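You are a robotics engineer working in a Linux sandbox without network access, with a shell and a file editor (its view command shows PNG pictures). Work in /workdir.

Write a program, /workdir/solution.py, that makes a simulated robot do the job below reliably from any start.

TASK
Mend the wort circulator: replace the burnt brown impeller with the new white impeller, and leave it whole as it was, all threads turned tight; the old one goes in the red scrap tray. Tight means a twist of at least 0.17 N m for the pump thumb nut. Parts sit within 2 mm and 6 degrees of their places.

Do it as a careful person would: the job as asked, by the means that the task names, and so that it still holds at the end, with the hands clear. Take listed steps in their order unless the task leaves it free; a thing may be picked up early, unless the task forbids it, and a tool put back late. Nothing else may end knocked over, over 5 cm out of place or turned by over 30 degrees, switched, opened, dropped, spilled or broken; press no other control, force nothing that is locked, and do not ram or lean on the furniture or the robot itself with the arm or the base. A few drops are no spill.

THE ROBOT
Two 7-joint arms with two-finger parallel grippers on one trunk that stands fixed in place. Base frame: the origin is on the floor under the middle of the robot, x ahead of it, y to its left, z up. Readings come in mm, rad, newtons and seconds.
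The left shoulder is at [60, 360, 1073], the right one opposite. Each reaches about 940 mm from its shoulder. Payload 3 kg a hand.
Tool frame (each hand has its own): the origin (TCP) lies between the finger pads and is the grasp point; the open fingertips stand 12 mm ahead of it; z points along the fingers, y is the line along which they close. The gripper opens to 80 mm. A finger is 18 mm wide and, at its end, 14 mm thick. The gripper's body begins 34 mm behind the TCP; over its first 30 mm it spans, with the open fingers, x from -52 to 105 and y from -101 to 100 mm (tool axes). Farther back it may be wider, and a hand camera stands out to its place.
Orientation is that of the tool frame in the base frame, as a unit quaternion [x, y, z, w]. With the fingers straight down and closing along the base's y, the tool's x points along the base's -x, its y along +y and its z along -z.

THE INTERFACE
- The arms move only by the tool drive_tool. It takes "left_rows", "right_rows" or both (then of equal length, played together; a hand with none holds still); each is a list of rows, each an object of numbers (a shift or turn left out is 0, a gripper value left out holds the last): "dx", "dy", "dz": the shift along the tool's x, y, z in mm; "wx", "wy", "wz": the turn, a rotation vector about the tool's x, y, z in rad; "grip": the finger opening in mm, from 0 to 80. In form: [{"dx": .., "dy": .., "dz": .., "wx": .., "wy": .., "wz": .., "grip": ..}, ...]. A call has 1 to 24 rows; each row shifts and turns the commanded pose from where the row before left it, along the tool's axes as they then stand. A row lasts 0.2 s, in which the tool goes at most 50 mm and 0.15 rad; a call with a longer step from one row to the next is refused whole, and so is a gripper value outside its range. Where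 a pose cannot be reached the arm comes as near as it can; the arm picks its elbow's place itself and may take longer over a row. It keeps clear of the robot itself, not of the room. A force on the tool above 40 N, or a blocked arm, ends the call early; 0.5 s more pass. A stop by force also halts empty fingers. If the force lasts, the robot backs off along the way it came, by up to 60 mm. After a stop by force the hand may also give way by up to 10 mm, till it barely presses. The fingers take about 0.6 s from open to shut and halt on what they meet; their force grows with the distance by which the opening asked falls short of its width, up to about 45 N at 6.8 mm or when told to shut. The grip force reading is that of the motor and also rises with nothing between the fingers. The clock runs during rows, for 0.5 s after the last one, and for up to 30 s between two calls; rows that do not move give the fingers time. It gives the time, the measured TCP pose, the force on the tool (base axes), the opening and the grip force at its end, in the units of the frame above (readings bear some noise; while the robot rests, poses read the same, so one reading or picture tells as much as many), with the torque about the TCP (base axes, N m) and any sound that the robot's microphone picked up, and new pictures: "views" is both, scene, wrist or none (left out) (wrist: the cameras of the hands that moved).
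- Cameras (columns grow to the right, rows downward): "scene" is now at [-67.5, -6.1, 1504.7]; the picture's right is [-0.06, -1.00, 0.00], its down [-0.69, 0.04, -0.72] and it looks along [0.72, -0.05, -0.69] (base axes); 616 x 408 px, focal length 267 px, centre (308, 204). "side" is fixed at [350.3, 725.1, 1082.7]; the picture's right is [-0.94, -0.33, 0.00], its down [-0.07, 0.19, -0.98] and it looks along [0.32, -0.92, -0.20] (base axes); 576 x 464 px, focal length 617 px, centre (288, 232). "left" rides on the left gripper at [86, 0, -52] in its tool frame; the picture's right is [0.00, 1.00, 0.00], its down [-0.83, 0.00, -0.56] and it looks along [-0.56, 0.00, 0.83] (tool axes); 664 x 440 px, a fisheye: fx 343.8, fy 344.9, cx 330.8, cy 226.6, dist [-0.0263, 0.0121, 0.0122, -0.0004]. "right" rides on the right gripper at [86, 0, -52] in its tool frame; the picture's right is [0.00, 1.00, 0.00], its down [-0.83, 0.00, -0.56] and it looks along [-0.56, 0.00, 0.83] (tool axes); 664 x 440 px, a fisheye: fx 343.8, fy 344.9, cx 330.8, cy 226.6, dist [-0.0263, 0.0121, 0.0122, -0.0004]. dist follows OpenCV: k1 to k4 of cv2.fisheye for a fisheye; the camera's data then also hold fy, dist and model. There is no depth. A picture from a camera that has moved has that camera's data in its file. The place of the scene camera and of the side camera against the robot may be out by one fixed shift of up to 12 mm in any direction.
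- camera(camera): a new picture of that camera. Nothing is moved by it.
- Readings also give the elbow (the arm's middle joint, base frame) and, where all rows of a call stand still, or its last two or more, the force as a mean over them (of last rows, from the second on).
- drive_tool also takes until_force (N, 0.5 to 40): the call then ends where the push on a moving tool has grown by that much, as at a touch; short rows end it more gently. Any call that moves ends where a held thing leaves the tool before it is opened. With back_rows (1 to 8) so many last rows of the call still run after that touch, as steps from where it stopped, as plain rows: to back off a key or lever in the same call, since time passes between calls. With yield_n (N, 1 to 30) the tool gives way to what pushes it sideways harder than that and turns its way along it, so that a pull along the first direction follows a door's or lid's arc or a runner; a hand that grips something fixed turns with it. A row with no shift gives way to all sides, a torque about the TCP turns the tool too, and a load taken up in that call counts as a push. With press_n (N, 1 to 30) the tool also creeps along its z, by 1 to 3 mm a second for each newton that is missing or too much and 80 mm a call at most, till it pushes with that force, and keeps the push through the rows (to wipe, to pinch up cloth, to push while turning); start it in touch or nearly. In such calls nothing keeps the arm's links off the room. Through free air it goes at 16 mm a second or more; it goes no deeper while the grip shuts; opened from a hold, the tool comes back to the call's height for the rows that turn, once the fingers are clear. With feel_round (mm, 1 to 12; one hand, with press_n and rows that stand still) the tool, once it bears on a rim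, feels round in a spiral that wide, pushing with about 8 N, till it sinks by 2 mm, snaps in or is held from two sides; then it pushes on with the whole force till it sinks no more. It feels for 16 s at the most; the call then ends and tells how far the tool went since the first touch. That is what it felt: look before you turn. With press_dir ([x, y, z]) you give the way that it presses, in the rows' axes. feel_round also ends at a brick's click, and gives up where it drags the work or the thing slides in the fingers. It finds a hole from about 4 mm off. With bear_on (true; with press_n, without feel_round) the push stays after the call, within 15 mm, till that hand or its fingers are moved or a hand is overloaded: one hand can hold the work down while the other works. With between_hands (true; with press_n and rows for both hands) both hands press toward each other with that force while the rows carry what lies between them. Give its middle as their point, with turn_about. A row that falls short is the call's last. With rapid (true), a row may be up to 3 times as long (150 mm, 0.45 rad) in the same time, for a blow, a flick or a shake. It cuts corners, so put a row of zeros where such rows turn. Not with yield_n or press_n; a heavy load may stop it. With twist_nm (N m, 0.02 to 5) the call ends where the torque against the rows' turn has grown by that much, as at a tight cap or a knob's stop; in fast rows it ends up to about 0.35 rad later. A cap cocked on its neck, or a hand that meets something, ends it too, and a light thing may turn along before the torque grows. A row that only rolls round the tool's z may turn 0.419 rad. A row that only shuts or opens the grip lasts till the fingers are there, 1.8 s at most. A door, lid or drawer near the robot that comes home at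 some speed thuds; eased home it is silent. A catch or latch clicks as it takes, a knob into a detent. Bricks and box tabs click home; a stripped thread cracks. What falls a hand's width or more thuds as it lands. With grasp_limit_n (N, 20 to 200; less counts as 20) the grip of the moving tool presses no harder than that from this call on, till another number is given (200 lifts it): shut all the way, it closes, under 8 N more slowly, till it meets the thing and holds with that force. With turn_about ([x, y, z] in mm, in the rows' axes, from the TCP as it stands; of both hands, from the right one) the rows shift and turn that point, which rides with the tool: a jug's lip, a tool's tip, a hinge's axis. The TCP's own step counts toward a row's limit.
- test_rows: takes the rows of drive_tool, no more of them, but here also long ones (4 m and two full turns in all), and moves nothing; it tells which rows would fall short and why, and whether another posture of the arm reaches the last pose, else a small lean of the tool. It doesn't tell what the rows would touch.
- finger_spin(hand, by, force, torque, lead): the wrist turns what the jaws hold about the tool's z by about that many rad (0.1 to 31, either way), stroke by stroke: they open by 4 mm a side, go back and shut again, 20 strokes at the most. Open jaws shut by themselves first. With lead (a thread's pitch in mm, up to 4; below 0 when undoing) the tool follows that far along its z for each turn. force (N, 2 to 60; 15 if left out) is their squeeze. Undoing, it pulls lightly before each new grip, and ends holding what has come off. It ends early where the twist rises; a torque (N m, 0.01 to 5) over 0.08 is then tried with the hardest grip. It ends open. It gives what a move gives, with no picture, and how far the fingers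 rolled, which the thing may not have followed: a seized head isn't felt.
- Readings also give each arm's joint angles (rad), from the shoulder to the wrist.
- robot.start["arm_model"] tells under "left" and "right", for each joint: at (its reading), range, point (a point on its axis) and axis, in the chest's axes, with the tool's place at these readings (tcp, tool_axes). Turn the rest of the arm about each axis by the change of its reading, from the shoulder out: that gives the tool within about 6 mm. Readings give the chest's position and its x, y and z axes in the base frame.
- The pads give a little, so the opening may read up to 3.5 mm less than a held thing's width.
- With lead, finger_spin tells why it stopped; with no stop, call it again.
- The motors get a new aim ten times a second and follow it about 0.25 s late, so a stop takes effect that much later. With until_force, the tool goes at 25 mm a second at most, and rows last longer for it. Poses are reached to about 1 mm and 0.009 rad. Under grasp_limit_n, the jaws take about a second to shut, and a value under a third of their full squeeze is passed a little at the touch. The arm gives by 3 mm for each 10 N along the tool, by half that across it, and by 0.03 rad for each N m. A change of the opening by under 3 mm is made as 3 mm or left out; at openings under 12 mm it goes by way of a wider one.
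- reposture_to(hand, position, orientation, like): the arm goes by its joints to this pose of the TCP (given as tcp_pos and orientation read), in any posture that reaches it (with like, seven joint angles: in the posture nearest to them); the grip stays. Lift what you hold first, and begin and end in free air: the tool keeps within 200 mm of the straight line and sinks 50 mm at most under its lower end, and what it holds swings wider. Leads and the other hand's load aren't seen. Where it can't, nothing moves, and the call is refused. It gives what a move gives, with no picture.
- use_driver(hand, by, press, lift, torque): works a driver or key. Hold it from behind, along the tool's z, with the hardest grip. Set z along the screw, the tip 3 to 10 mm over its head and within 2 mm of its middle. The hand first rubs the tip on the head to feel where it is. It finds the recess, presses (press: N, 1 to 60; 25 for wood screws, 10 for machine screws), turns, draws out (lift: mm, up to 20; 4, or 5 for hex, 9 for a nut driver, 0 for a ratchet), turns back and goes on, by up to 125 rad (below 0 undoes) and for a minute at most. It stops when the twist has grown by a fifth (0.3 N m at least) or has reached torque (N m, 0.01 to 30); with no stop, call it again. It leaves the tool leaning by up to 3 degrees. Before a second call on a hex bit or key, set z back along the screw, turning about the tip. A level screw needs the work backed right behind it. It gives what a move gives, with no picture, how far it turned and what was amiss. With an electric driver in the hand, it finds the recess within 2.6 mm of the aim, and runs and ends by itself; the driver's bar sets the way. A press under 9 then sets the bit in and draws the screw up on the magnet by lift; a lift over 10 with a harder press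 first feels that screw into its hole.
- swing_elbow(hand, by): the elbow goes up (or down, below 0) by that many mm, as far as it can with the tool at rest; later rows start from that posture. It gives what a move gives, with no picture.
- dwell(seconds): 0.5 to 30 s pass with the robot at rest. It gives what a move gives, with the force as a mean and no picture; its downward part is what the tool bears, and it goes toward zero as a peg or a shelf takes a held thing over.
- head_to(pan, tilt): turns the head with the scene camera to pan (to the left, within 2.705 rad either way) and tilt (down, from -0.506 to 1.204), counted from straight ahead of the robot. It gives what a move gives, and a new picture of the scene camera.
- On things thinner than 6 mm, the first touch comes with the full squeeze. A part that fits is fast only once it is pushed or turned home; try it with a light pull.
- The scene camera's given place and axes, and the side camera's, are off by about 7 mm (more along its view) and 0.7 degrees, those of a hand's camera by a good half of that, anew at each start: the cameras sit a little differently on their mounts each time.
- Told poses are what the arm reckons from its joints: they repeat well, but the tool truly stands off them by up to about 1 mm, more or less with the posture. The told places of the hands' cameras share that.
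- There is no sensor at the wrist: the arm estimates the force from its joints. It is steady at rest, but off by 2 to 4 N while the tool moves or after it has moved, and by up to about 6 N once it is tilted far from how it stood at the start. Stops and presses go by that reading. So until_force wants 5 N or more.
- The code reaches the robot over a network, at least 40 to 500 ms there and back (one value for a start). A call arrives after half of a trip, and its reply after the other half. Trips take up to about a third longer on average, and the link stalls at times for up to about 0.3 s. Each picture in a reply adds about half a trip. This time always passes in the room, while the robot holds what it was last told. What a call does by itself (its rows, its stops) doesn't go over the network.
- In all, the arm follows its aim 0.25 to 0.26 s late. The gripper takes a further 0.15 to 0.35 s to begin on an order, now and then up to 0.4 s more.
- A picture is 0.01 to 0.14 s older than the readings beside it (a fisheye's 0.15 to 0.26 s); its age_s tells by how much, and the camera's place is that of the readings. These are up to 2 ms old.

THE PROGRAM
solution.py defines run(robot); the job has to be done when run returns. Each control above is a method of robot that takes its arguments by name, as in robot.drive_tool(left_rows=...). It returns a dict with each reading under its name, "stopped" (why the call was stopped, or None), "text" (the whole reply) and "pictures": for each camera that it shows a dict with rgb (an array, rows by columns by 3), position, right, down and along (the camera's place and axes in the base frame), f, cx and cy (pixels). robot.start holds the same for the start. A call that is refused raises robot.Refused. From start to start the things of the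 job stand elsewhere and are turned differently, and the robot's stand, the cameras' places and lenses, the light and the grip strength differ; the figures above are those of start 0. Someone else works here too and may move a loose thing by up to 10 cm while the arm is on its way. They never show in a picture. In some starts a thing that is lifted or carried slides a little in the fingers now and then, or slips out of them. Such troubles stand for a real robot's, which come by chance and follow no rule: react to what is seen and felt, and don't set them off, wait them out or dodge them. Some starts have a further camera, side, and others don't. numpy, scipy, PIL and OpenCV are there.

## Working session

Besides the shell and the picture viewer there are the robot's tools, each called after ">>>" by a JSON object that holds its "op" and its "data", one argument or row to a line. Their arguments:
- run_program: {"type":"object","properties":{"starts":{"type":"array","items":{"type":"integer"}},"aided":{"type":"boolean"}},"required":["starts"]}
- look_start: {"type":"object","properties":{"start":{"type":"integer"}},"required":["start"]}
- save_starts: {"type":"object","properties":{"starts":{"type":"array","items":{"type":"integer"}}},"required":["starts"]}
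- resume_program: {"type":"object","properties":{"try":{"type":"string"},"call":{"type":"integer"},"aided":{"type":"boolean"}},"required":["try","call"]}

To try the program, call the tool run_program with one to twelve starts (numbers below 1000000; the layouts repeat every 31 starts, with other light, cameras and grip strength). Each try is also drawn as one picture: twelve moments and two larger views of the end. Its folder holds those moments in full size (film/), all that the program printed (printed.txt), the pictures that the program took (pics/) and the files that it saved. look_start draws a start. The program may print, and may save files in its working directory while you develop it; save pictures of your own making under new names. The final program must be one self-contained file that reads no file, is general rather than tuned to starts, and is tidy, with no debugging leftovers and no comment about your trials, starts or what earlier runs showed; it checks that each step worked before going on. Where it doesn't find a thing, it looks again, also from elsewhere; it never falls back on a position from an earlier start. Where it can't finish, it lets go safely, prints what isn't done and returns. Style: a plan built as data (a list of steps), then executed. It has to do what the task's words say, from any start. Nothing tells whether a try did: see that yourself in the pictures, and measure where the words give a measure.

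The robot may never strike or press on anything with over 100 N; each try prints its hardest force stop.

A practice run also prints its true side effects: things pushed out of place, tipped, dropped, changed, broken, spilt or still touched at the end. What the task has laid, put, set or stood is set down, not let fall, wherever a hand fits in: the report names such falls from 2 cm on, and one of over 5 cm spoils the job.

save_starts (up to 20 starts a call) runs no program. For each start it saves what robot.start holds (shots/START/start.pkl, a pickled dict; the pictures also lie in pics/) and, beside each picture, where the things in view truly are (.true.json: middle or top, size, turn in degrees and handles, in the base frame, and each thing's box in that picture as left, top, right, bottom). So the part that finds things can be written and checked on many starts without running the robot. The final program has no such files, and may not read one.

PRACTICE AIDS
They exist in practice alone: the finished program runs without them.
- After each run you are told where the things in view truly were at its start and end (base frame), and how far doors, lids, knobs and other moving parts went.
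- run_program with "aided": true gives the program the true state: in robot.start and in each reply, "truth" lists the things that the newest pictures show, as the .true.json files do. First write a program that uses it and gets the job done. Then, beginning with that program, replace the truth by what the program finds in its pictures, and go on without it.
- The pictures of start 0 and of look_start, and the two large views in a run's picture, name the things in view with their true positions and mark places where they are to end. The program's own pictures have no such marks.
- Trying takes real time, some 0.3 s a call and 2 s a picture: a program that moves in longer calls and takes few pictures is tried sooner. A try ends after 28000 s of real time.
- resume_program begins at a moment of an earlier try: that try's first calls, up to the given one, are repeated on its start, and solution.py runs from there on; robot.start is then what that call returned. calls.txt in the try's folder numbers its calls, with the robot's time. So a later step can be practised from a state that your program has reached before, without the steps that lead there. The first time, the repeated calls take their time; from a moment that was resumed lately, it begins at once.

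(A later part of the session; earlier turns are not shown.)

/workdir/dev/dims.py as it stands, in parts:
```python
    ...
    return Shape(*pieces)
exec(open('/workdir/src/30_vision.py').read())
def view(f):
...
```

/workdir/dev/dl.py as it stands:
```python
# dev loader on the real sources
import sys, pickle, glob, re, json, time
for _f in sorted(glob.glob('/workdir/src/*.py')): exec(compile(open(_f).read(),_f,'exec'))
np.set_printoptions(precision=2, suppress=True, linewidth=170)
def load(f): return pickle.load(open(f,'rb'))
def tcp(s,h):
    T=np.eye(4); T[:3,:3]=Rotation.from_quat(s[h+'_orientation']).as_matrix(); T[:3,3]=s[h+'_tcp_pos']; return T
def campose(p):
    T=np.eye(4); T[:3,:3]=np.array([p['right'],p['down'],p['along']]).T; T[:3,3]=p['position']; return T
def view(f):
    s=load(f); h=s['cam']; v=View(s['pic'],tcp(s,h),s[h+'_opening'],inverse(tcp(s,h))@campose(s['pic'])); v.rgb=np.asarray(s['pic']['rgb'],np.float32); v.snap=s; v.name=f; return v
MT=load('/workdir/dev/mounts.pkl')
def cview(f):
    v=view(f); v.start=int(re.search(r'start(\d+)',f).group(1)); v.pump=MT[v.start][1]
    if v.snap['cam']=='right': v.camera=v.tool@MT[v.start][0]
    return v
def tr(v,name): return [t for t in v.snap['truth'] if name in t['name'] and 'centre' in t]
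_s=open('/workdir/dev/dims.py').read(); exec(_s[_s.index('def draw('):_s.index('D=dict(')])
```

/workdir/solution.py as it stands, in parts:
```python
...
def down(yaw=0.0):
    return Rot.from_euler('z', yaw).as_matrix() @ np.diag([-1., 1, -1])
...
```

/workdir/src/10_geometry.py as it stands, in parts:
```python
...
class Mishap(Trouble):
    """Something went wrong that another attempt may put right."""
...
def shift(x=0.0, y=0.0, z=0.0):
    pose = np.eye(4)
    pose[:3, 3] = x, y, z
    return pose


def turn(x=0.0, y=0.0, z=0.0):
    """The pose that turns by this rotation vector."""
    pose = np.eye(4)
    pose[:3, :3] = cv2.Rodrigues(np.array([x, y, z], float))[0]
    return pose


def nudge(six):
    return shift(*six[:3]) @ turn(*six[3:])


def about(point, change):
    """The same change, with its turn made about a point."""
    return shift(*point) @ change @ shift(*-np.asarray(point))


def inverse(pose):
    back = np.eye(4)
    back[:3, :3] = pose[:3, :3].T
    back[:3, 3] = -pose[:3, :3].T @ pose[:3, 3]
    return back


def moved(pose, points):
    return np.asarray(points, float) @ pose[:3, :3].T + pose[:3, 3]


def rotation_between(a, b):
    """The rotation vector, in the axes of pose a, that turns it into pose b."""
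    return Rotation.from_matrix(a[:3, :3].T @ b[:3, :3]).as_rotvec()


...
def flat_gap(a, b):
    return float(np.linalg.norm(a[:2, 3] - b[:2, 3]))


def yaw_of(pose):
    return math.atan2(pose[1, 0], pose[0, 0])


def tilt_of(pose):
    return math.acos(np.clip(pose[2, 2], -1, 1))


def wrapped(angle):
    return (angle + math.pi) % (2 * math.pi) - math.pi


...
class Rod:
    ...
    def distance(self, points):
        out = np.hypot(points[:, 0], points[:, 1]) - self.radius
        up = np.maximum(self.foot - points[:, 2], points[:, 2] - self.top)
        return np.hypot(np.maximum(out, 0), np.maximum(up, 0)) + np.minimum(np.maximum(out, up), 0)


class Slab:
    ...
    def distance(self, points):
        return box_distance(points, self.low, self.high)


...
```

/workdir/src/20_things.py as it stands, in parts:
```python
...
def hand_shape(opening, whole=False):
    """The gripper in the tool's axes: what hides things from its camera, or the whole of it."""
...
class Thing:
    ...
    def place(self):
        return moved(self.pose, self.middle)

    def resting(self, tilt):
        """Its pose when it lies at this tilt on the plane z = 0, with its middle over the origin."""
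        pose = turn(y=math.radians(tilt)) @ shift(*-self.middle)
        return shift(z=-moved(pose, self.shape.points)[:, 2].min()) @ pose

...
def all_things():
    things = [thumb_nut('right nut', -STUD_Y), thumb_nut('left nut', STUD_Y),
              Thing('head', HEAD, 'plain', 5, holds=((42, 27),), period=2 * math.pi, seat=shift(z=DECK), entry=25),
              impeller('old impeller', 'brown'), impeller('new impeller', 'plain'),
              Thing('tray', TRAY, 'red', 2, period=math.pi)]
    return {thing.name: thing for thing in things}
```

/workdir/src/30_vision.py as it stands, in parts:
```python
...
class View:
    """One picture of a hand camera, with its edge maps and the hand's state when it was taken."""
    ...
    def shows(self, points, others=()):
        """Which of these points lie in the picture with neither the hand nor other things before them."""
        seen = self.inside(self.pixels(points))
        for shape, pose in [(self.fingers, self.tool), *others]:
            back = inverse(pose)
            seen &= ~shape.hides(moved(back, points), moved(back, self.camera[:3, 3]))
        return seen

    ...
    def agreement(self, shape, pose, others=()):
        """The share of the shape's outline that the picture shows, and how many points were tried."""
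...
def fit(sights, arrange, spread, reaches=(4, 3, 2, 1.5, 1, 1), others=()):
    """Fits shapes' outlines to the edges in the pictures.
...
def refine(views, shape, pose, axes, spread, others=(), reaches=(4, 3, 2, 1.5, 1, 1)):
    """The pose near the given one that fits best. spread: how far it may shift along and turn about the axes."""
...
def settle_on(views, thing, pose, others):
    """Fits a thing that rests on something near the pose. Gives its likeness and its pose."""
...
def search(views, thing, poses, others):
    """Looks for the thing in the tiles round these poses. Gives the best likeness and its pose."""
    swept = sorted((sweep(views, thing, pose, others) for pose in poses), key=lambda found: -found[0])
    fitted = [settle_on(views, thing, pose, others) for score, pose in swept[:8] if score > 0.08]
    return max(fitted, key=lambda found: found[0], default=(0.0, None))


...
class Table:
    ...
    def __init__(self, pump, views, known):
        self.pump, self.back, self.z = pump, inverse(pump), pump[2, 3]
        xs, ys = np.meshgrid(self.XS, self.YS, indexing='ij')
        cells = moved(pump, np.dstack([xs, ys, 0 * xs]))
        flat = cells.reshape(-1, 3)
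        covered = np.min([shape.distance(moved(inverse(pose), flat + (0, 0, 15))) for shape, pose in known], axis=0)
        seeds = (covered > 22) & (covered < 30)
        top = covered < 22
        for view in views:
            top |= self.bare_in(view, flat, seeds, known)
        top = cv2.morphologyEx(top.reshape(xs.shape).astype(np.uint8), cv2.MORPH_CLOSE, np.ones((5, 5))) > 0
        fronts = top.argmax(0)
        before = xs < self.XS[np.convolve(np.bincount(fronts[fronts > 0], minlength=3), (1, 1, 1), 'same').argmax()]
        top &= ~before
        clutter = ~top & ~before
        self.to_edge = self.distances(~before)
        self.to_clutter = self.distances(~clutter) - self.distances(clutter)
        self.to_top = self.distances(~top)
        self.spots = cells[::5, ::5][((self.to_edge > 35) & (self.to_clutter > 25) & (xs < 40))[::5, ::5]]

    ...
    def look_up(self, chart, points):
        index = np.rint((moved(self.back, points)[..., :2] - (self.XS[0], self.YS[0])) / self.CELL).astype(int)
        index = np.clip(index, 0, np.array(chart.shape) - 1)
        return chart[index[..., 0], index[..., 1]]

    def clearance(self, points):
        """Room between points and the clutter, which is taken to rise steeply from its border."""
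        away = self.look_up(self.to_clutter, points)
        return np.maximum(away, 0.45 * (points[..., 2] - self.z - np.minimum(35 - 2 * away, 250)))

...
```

View /workdir/dev/a.png

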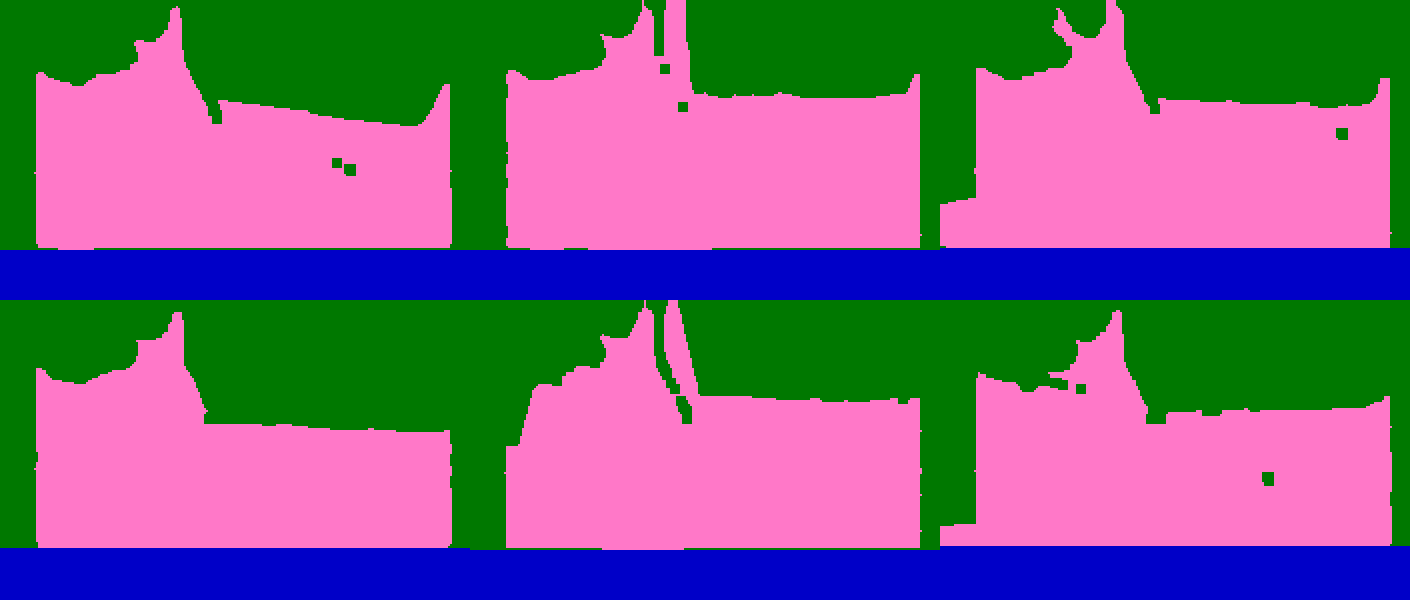

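```bash
cd /workdir
python3 - <<'E'
s=open('src/30_vision.py').read()
old=s[s.index("        top &= ~before\n"):s.index("        self.to_edge =")]
new='''        _, patches = cv2.connectedComponents((~top & ~np.roll(before, 2, axis=0)).astype(np.uint8))
        clutter = (patches > 0) & (np.bincount(patches.ravel())[patches] > 40) & ~before
        top = ~clutter & ~before
'''
s=s.replace(old,new)
open('src/30_vision.py','w').write(s)
E
cat > src/40_arm.py <<'E'


# ---------------------------------------------------------------- the arms

ROW_KEYS = 'dx', 'dy', 'dz', 'wx', 'wy', 'wz'
ROWS_PER_CALL = 24
TOUCH = 7.0


def pointing_down(yaw, lean=0.0, roll=0.0):
    """The turn of a tool with its fingers down. A positive lean raises its camera."""
    return turn(z=yaw) @ turn(y=math.pi + lean) @ turn(x=roll)


def raised(pose, by):
    return shift(z=by) @ pose


def rows_along(poses):
    return [dict(zip(ROW_KEYS, map(float, (*(inverse(a) @ b)[:3, 3], *rotation_between(a, b)))))
            for a, b in zip(poses, poses[1:])]


class Arm:
    """One arm with its hand camera. aim is the pose last commanded, load the thing in its fingers."""

    def __init__(self, robot, readings, side):
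        self.robot, self.readings, self.side = robot, readings, side
        self.outward = 1 if side == 'left' else -1
        self.shoulder = np.array(readings['chest position']) + (60, 360 * self.outward, 0)
        self.rest = shift(*self.shoulder + (320, 40 * self.outward, 57)) @ pointing_down(0)
        self.aim = self.pose()
        picture = readings['pictures'][side]
        camera = shift(*picture['position'])
        camera[:3, :3] = np.column_stack([picture['right'], picture['down'], picture['along']])
        self.mount = inverse(self.aim) @ camera
        self.calibrated = False
        self.load, self.hold, self.width = None, None, 0.0

    def reading(self, name):
        return self.readings[f'{self.side}_{name}']

    def pose(self):
        pose = shift(*self.reading('tcp_pos'))
        pose[:3, :3] = Rotation.from_quat(self.reading('orientation')).as_matrix()
        return pose

    def view(self, picture):
        return View(picture, self.pose(), self.reading('opening'), self.mount)

    def look(self):
        self.drive([{}])
        return self.view(self.robot.camera(camera=self.side)['pictures'][self.side])

    def azimuth(self, poses):
        return np.arctan2(poses[..., 1, 3] - self.shoulder[1], poses[..., 0, 3] - self.shoulder[0])

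    def wrist_turn(self, poses):
        """How far the tool is turned from facing away from the shoulder."""
        return wrapped(np.arctan2(-poses[..., 0, 1], poses[..., 1, 1]) - self.azimuth(poses))

    def spare_reach(self, poses):
        wrist = poses[..., :3, 3] - 207 * poses[..., :3, 2] - self.shoulder
        return 719 - np.hypot(np.hypot(wrist[..., 0], wrist[..., 1]) - 88, wrist[..., 2])

    def strain(self, poses):
        """A cost for how awkward these tool poses are, endless where they are out of reach."""
        spare, twist = self.spare_reach(poses), np.abs(self.wrist_turn(poses))
        lean = np.arccos(np.clip(-poses[..., 2, 2], -1, 1))
        cost = np.maximum(15 - spare, 0) + 8 * twist + 40 * np.maximum(twist - 1.5, 0) + 60 * lean
        return np.where((spare > 0) & (twist < 2.1) & (lean < 1.1), cost, np.inf)

    def can_reach(self, pose):
        if self.spare_reach(pose) > 15 and abs(self.wrist_turn(pose)) < 1.6 and pose[2, 2] < -0.98:
            return True
        rows = rows_along(self.way(self.aim, pose, 120, 0.4))
        return 'every row is in reach' in self.robot.test_rows(**{f'{self.side}_rows': rows})['text']

    def within_reach(self, pose):
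        """The pose, drawn toward the shoulder as far as need be."""
        azimuth = self.azimuth(pose)
        while self.spare_reach(pose) < 10:
            pose = shift(-10 * math.cos(azimuth), -10 * math.sin(azimuth)) @ pose
        return pose

    def way(self, start, end, step, angle=0.13):
        """Poses along a straight line, on which the wrist turns the way that its joint allows."""
        ends = []
        for pose in (start, end):
            yaw = self.azimuth(pose) + self.wrist_turn(pose)
            ends.append(np.array([*pose[:3, 3], yaw, *rotation_between(pointing_down(yaw), pose)]))
        change = ends[1] - ends[0]
        count = math.ceil(max(1, gap(start, end) / step, (abs(change[3]) + np.linalg.norm(change[4:])) / angle))
        return [shift(*at[:3]) @ pointing_down(at[3]) @ turn(*at[4:]) for at in np.linspace(*ends, count + 1)]

    def drive(self, rows, **options):
        """Plays the rows and tells why they were stopped, if they were. A lost load is a Mishap."""
        for first in range(0, len(rows), ROWS_PER_CALL):
            part = rows[first:first + ROWS_PER_CALL]
            reply = self.robot.drive_tool(**{f'{self.side}_rows': part}, **options)
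            self.readings.update(reply)
            for row in part:
                self.aim = self.aim @ nudge([row.get(key, 0.0) for key in ROW_KEYS])
            if reply['stopped'] or 'press_n' in options or gap(self.aim, self.pose()) > 2:
                self.aim = self.pose()
            if self.load:
                self.follow_load()
            if reply['stopped']:
                return reply['stopped']
        return None

    def follow_load(self):
        thing = self.load
        thing.pose = self.pose() @ self.hold
        if self.reading('opening') < self.width - 5:
            self.load, thing.dropped = None, True
            raise Mishap(f'the {thing.name} slipped out of the fingers')

    def move(self, *targets, step=40.0):
        """Goes through free air."""
        poses = [self.aim]
        for target in targets:
            if gap(poses[-1], target) > 0.5 or np.linalg.norm(rotation_between(poses[-1], target)) > 0.005:
                poses += self.way(poses[-1], target, step)[1:]
        stopped = self.drive(rows_along(poses))
        if stopped:
            raise Mishap(f'the {self.side} arm was stopped: {stopped}')

    def feel_upward(self, by, step, force=TOUCH):
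        """Goes straight up or down until it meets something, and tells whether it did."""
        return bool(self.drive(rows_along(self.way(self.aim, raised(self.aim, by), step)), until_force=force))

    def steady_at(self, target, within=0.35):
        """Works off what is left to the target. A small bob carries each correction past the dead band."""
        for _ in range(6):
            pose = self.pose()
            error = np.array([*(target - pose)[:3, 3], *target[:3, :3] @ rotation_between(pose, target)])
            if np.linalg.norm(error * (1, 1, 0.3, 50, 50, 50)) < within:
                return
            gain = 0.7 if np.linalg.norm(error[:3]) < 1.5 else 1.0
            aim = about(self.aim[:3, 3], nudge(gain * error)) @ self.aim
            self.move(raised(aim, 2.5), aim)

    def open_to(self, opening):
        self.load = None
        if abs(self.reading('opening') - opening) > 2:
            self.drive([{'grip': float(opening)}])

    def grasp(self, thing, width):
        """Shuts the fingers on the thing, which centres it between them."""
        self.drive([{'grip': 0.0}, {}])
        if not -4 < self.reading('opening') - width < 2.5:
            opening = self.reading('opening')
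            self.open_to(width + FINGER_ROOM)
            raise Mishap(f'the fingers shut to {opening:.0f} mm instead of on the {thing.name}')
        hold = inverse(self.pose()) @ thing.pose
        self.hold = shift(y=-moved(hold, thing.middle)[1]) @ hold
        self.load, self.width, thing.dropped = thing, width, False
E
cat > src/50_scene.py <<'E'


# ---------------------------------------------------------------- what stands where

SURE = 0.45
FINGER_ROOM = 16.0


class Scene:
    """What is believed about the pump, the table and the loose things."""

    def __init__(self):
        self.things = all_things()
        self.pump = self.table = None

    def solids(self, *apart_from):
        return [(PUMP, self.pump)] + [(thing.shape, thing.pose) for thing in self.things.values()
                                      if thing.pose is not None and thing not in apart_from]

    def over_pump(self, pose):
        return flat_gap(pose, self.pump) < 75 and pose[2, 3] > self.pump[2, 3] + 30

    def room(self, shape, pose, solids):
        """The least distance from a shape to these solids."""
        points = moved(pose, shape.points)
        return min(min(other.distance(moved(inverse(place), points)).min(),
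                       shape.distance(moved(inverse(pose) @ place, other.points)).min()) for other, place in solids)

    def height(self, shape, pose):
        return moved(pose, shape.points)[:, 2].min() - self.pump[2, 3]

    def clutter_room(self, shape, pose):
        return self.table.clearance(moved(pose, shape.points)).min() if self.table else math.inf

    def crowding(self, tool, width, thing):
        """A cost for how near the open hand comes to anything but the thing, endless if it would touch."""
        hand, solids = hand_shape(round(width + FINGER_ROOM), whole=True), self.solids(thing)
        height = self.height(hand, tool)
        if height < 1.2:
            return math.inf
        room, clutter = self.room(hand, tool, solids), self.clutter_room(hand, tool)
        if room < 2 or clutter < -30 or any(self.room(hand, raised(tool, by), solids) < 2 for by in (15, 30, 50)):
            return math.inf
        return 4 * max(2.5 - height, 0) + 3 * max(12 - room, 0) + 3 * max(15 - clutter, 0)

    def passable(self, arm, poses, floor):
        """Whether the hand and its load keep clear at all these poses, and above a floor."""
        solids = self.solids(arm.load)
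        riders = [(hand_shape(round(arm.reading('opening')), whole=True), np.eye(4))]
        riders += [(arm.load.shape, arm.hold)] if arm.load else []
        return all(self.height(shape, pose @ hold) > floor and self.room(shape, pose @ hold, solids) > 6
                   and self.clutter_room(shape, pose @ hold) > 8 for pose in poses for shape, hold in riders)

    def route(self, arm, target):
        """The lowest way up, across and down to the target that keeps clear."""
        start = arm.aim
        floor = 62 if flat_gap(start, target) > 25 else 0
        for z in np.arange(min(start[2, 3], target[2, 3]), max(self.pump[2, 3] + 340, target[2, 3] + 1), 12):
            up, across = (raised(pose, max(z - pose[2, 3], 0)) for pose in (start, target))
            if self.passable(arm, arm.way(up, across, 10, 0.08), floor):
                break
        return up, across, target

    def confirm(self, thing, views):
        """Fits the thing where it is believed to be, and tells whether it is there."""
        others = self.solids(thing)
        score, pose = settle_on(views, thing, thing.pose, others)
        free_score, free_pose = settle_on(views, thing, pose, others, loose=True)
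        if free_score > score + 0.06:
            score, pose = free_score, free_pose
        if score > SURE:
            thing.pose = pose
        return score > SURE

    def seek(self, thing, views, near, radius, tilts=None):
        """Searches the table and the pump round a point for the thing, and tells whether it was found."""
        others, rests = self.solids(thing), thing.rests(tilts)
        tiles = self.table.tiles(near, radius)
        score, pose = search(views, thing, [shift(*tile) @ rest for tile in tiles for rest in rests], others)
        if score < SURE + 0.1 and thing.seat is not None and tilts is None:
            tiles = [tile + (0, 0, level) for tile in tiles if flat_gap(shift(*tile), self.pump) < 75
                     for level in (36, DECK, DECK + 10, DECK + 19)]
            poses = [shift(*tile) @ rest for tile in tiles for rest in rests]
            score, pose = max((score, pose), search(views, thing, poses, others, loose=True), key=lambda fit: fit[0])
        if score > SURE:
            thing.pose = pose
        return score > SURE

    def review(self, view, *apart_from):
        """Follows things on the table that the picture shows to have been moved."""
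        for thing in self.things.values():
            if thing.pose is None or thing in apart_from or self.over_pump(thing.pose):
                continue
            others = self.solids(thing)
            in_sight = view.shows(moved(thing.pose, thing.core), others).mean() > 0.6
            if in_sight and settle_on([view], thing, thing.pose, others)[0] < SURE - 0.15:
                self.seek(thing, [view], thing.place(), 110, tilts=(0,))

    def pump_as_seen(self, view):
        """The pump's pose by this one picture, which shares the arm's small errors at this spot."""
        return refine([view], PUMP, self.pump, self.pump, (1, 1, 0.5, 0.001, 0.001, 0.003), self.solids()[1:],
                      reaches=(2, 1.5, 1, 1))

    def fit_load(self, arm, view):
        """Finds how the thing sits in the fingers, where it may have slid or turned."""
        thing, others = arm.load, self.solids(arm.load)
        slides = [np.eye(4)] + [shift(z=4), shift(z=8), *(turn(y=angle) for angle in (-0.4, -0.2, 0.2, 0.4))]
        slides += [turn(z=angle) for angle in (-0.4, -0.2, 0.2, 0.4) if thing.period]
        fits = []
        for slide in slides:
            pose = refine([view], thing.shape, view.tool @ slide @ arm.hold, view.tool,
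                          (2, 0.7, 2, 0.01, 0.06, 0.1 if thing.period else 0.01), others, (6, 4, 3, 2, 1.5, 1, 1))
            fits.append((view.agreement(thing.shape, pose, others)[0] - 0.03 * bool(fits), pose))
        score, pose = max(fits, key=lambda fit: fit[0])
        if score > SURE - 0.15:
            thing.pose, arm.hold = pose, inverse(view.tool) @ pose


# ---------------------------------------------------------------- where things are to go
# A goal offers poses for its thing, each with a cost, and tells whether a pose meets it.

YAWS = np.radians(np.arange(0, 360, 15))


def postures(thing, tilts, yaw):
    """The ways in which the thing can rest on a plane with its y axis level."""
    return np.array([turn(z=yaw + more) @ thing.resting(sign * tilt)
                     for tilt in tilts for sign in ((1, -1) if tilt % 180 else (1,)) for more in YAWS])


def combine(spots, spot_costs, rests, rest_costs=0.0):
    poses = np.array([shift(*spot) for spot in spots]).reshape(-1, 1, 4, 4) @ rests
    costs = np.asarray(spot_costs)[:, None] + rest_costs + np.zeros(len(rests))
    return poses.reshape(-1, 4, 4), costs.ravel()


class OnPump:
    """In its own place on the pump. A nut counts as there once it sits on the start of its thread."""

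    def __init__(self, scene, thing):
        self.scene, self.thing, self.seat = scene, thing, scene.pump @ thing.seat
        self.point = self.seat[:3, 3]
        self.slack = THREAD_LENGTH if thing.shape is NUT else 0.0

    def offers(self):
        yaws = [0.0] if self.thing.period else YAWS
        return combine([self.point + (0, 0, self.slack)], [0.0],
                       np.array([turn(z=yaw_of(self.seat) + yaw) for yaw in yaws]))

    def met(self, pose):
        turned = self.thing.period and abs(wrapped(yaw_of(pose) - yaw_of(self.seat))) > 0.07
        return (flat_gap(pose, self.seat) < 2 and pose[2, 3] - self.point[2] < self.slack + 1.8
                and tilt_of(pose) < 0.09 and not turned and self.scene.over_pump(pose))


class InTray:
    """Set down on the floor of the tray, standing or lying as it comes."""

    def __init__(self, scene, thing):
        self.scene, self.thing, self.tray = scene, thing, scene.things['tray']

    @property
    def point(self):
        return self.tray.place()

    def offers(self):
        tilt = self.thing.nearest_tilt()
        reach = 0.5 if tilt else 1.0
        spots = np.array([(x * reach, y * reach, TRAY_FLOOR) for x in (-18, 0, 18) for y in (-28, -14, 0, 14, 28)])
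        return combine(moved(self.tray.pose, spots), 0.7 * np.hypot(*spots[:, :2].T),
                       postures(self.thing, (tilt,), yaw_of(self.scene.pump)))

    def met(self, pose):
        x, y, _ = np.abs(moved(inverse(self.tray.pose) @ pose, self.thing.middle))
        low = self.scene.height(self.thing.shape, pose) < TRAY_FLOOR + 5
        return x < 26 and y < 36 and low and not self.thing.dropped


class OnTable:
    """At a free spot on the table near the pump, from where one of the arms can take it on to a point."""

    def __init__(self, scene, thing, arms=(), point=None, tilt=0):
        self.scene, self.thing, self.tilt = scene, thing, tilt
        self.point = moved(scene.pump, thing.seat[:3, 3]) if point is None else point
        self.onward = [arm for arm in arms if arm.spare_reach(shift(*self.point) @ pointing_down(0)) > -5]
        self.radius = np.hypot(*moved(thing.resting(tilt), thing.shape.points)[:, :2].T).max()

    def margins(self, spots):
        """The room that the thing would have from other things, from the table's edge and from clutter."""
        table = self.scene.table
        room = np.min([shape.distance(moved(inverse(pose), spots + (0, 0, z)))
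                       for shape, pose in self.scene.solids(self.thing) for z in (3, 33, 60)], axis=0)
        return np.array([room, table.look_up(table.to_edge, spots), table.look_up(table.to_clutter, spots)]) - self.radius

    def offers(self):
        spots = self.scene.table.spots
        if self.onward:
            tools = np.array([shift(*spot) @ pointing_down(0) for spot in spots + (0, 0, 30)])
            spots = spots[np.max([arm.spare_reach(tools) for arm in self.onward], axis=0) > 20]
        margins = self.margins(spots)
        costs = 0.25 * np.linalg.norm((spots - self.point)[:, :2], axis=1)
        costs += 0.6 * np.maximum([[65], [85], [75]] - margins, 0).sum(0)
        free = margins.min(0) > 12
        tilts = [self.tilt + more for more in ((0,) if self.thing.period else (0, -14, 14))]
        rests = postures(self.thing, tilts, yaw_of(self.scene.pump))
        off_balance = np.abs(np.degrees(np.arccos(rests[:, 2, 2])) - self.tilt)
        top_away = rests[:, :2, 2] @ self.scene.pump[:2, 0]
        return combine(spots[free], costs[free], rests, 3 * off_balance + 25 * top_away * bool(self.tilt))

    def met(self, pose):
        spot = np.array([[*moved(pose, self.thing.middle)[:2], self.scene.pump[2, 3]]])
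        return (abs(math.degrees(tilt_of(pose)) - self.tilt) < 16 and self.margins(spot).min() > 8
                and self.scene.height(self.thing.shape, pose) < 4)


# ---------------------------------------------------------------- choosing grips

def grips(thing):
    """Ways to hold the thing: a cost, the tool's pose in the thing's axes, the width, and the thing's
    poses to which that applies. A round thing may be thought of as turned any way about its axis."""
    if abs(thing.pose[2, 2]) > 0.98:
        spins = YAWS
    else:
        spins = math.atan2(thing.pose[2, 1], thing.pose[2, 0]) + np.array([0, math.pi])
    found = []
    for rank, (height, width) in enumerate(thing.holds):
        for pitch, offset in itertools.product(np.radians(np.arange(-180, 180, 6)), (0, -5, 5)):
            grip = shift(offset, 0, height) @ pointing_down(0, pitch)
            cost = 12 * rank + 3 * abs(offset) + 10 * abs(pitch)
            if thing.period:
                found += [(cost, turn(z=spin) @ grip, width, thing.pose[None]) for spin in spins]
            else:
                found.append((cost, grip, width, np.array([thing.pose @ turn(z=spin) for spin in spins])))
    return sorted(found, key=lambda grip: grip[0])


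def fits_hand(thing, grip, width):
    """Whether nothing but the pads touches the thing, with the fingers shut or open."""
    points = moved(inverse(grip), thing.shape.points)
    hands = (hand_shape(round(width + more), whole=True) for more in (3, FINGER_ROOM))
    return all(min(hand.distance(points).min(), thing.shape.distance(moved(grip, hand.points)).min()) > 0.4
               for hand in hands)


def best_pose(scene, arm, thing, grip, width, poses, costs, limit=math.inf):
    """The cheapest of these poses of the thing at which the arm can hold it so, with its cost."""
    tools = poses @ grip
    costs = costs + arm.strain(tools) + 6 * (1 + tools[:, :2, 0] @ scene.pump[:2, 0])
    lowest = (tools[:, 2, :3] @ HAND_CORNERS.T).min(1) + tools[:, 2, 3] - scene.pump[2, 3]
    costs[lowest < 1.2] = np.inf
    best = None
    for index in np.argsort(costs)[:150]:
        if costs[index] >= limit:
            break
        cost = costs[index] + scene.crowding(tools[index], width, thing)
        if cost < limit and arm.can_reach(tools[index]):
            limit, best = cost, poses[index]
    return (math.inf if best is None else limit), best


def plan_pick(scene, arms, thing, goal):
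    """The arm, the thing's pose, the grip and the width that serve best both here and at the goal.

    arms lists each arm with the cost of using it.
    """
    offers, best, limit = goal.offers(), None, math.inf
    for cost, grip, width, stances in grips(thing) if len(offers[1]) else ():
        least = cost + offers[1].min()
        for arm, extra in arms:
            if least + extra + arm.strain(stances @ grip).min() >= limit or not fits_hand(thing, grip, width):
                continue
            here, stance = best_pose(scene, arm, thing, grip, width, stances, 0.0, limit - least - extra)
            if stance is not None:
                there, pose = best_pose(scene, arm, thing, grip, width, *offers, limit - cost - extra - here)
                if pose is not None:
                    limit, best = cost + extra + here + there, (arm, stance, grip, width)
    return best
E
```

```text
(no output)
```

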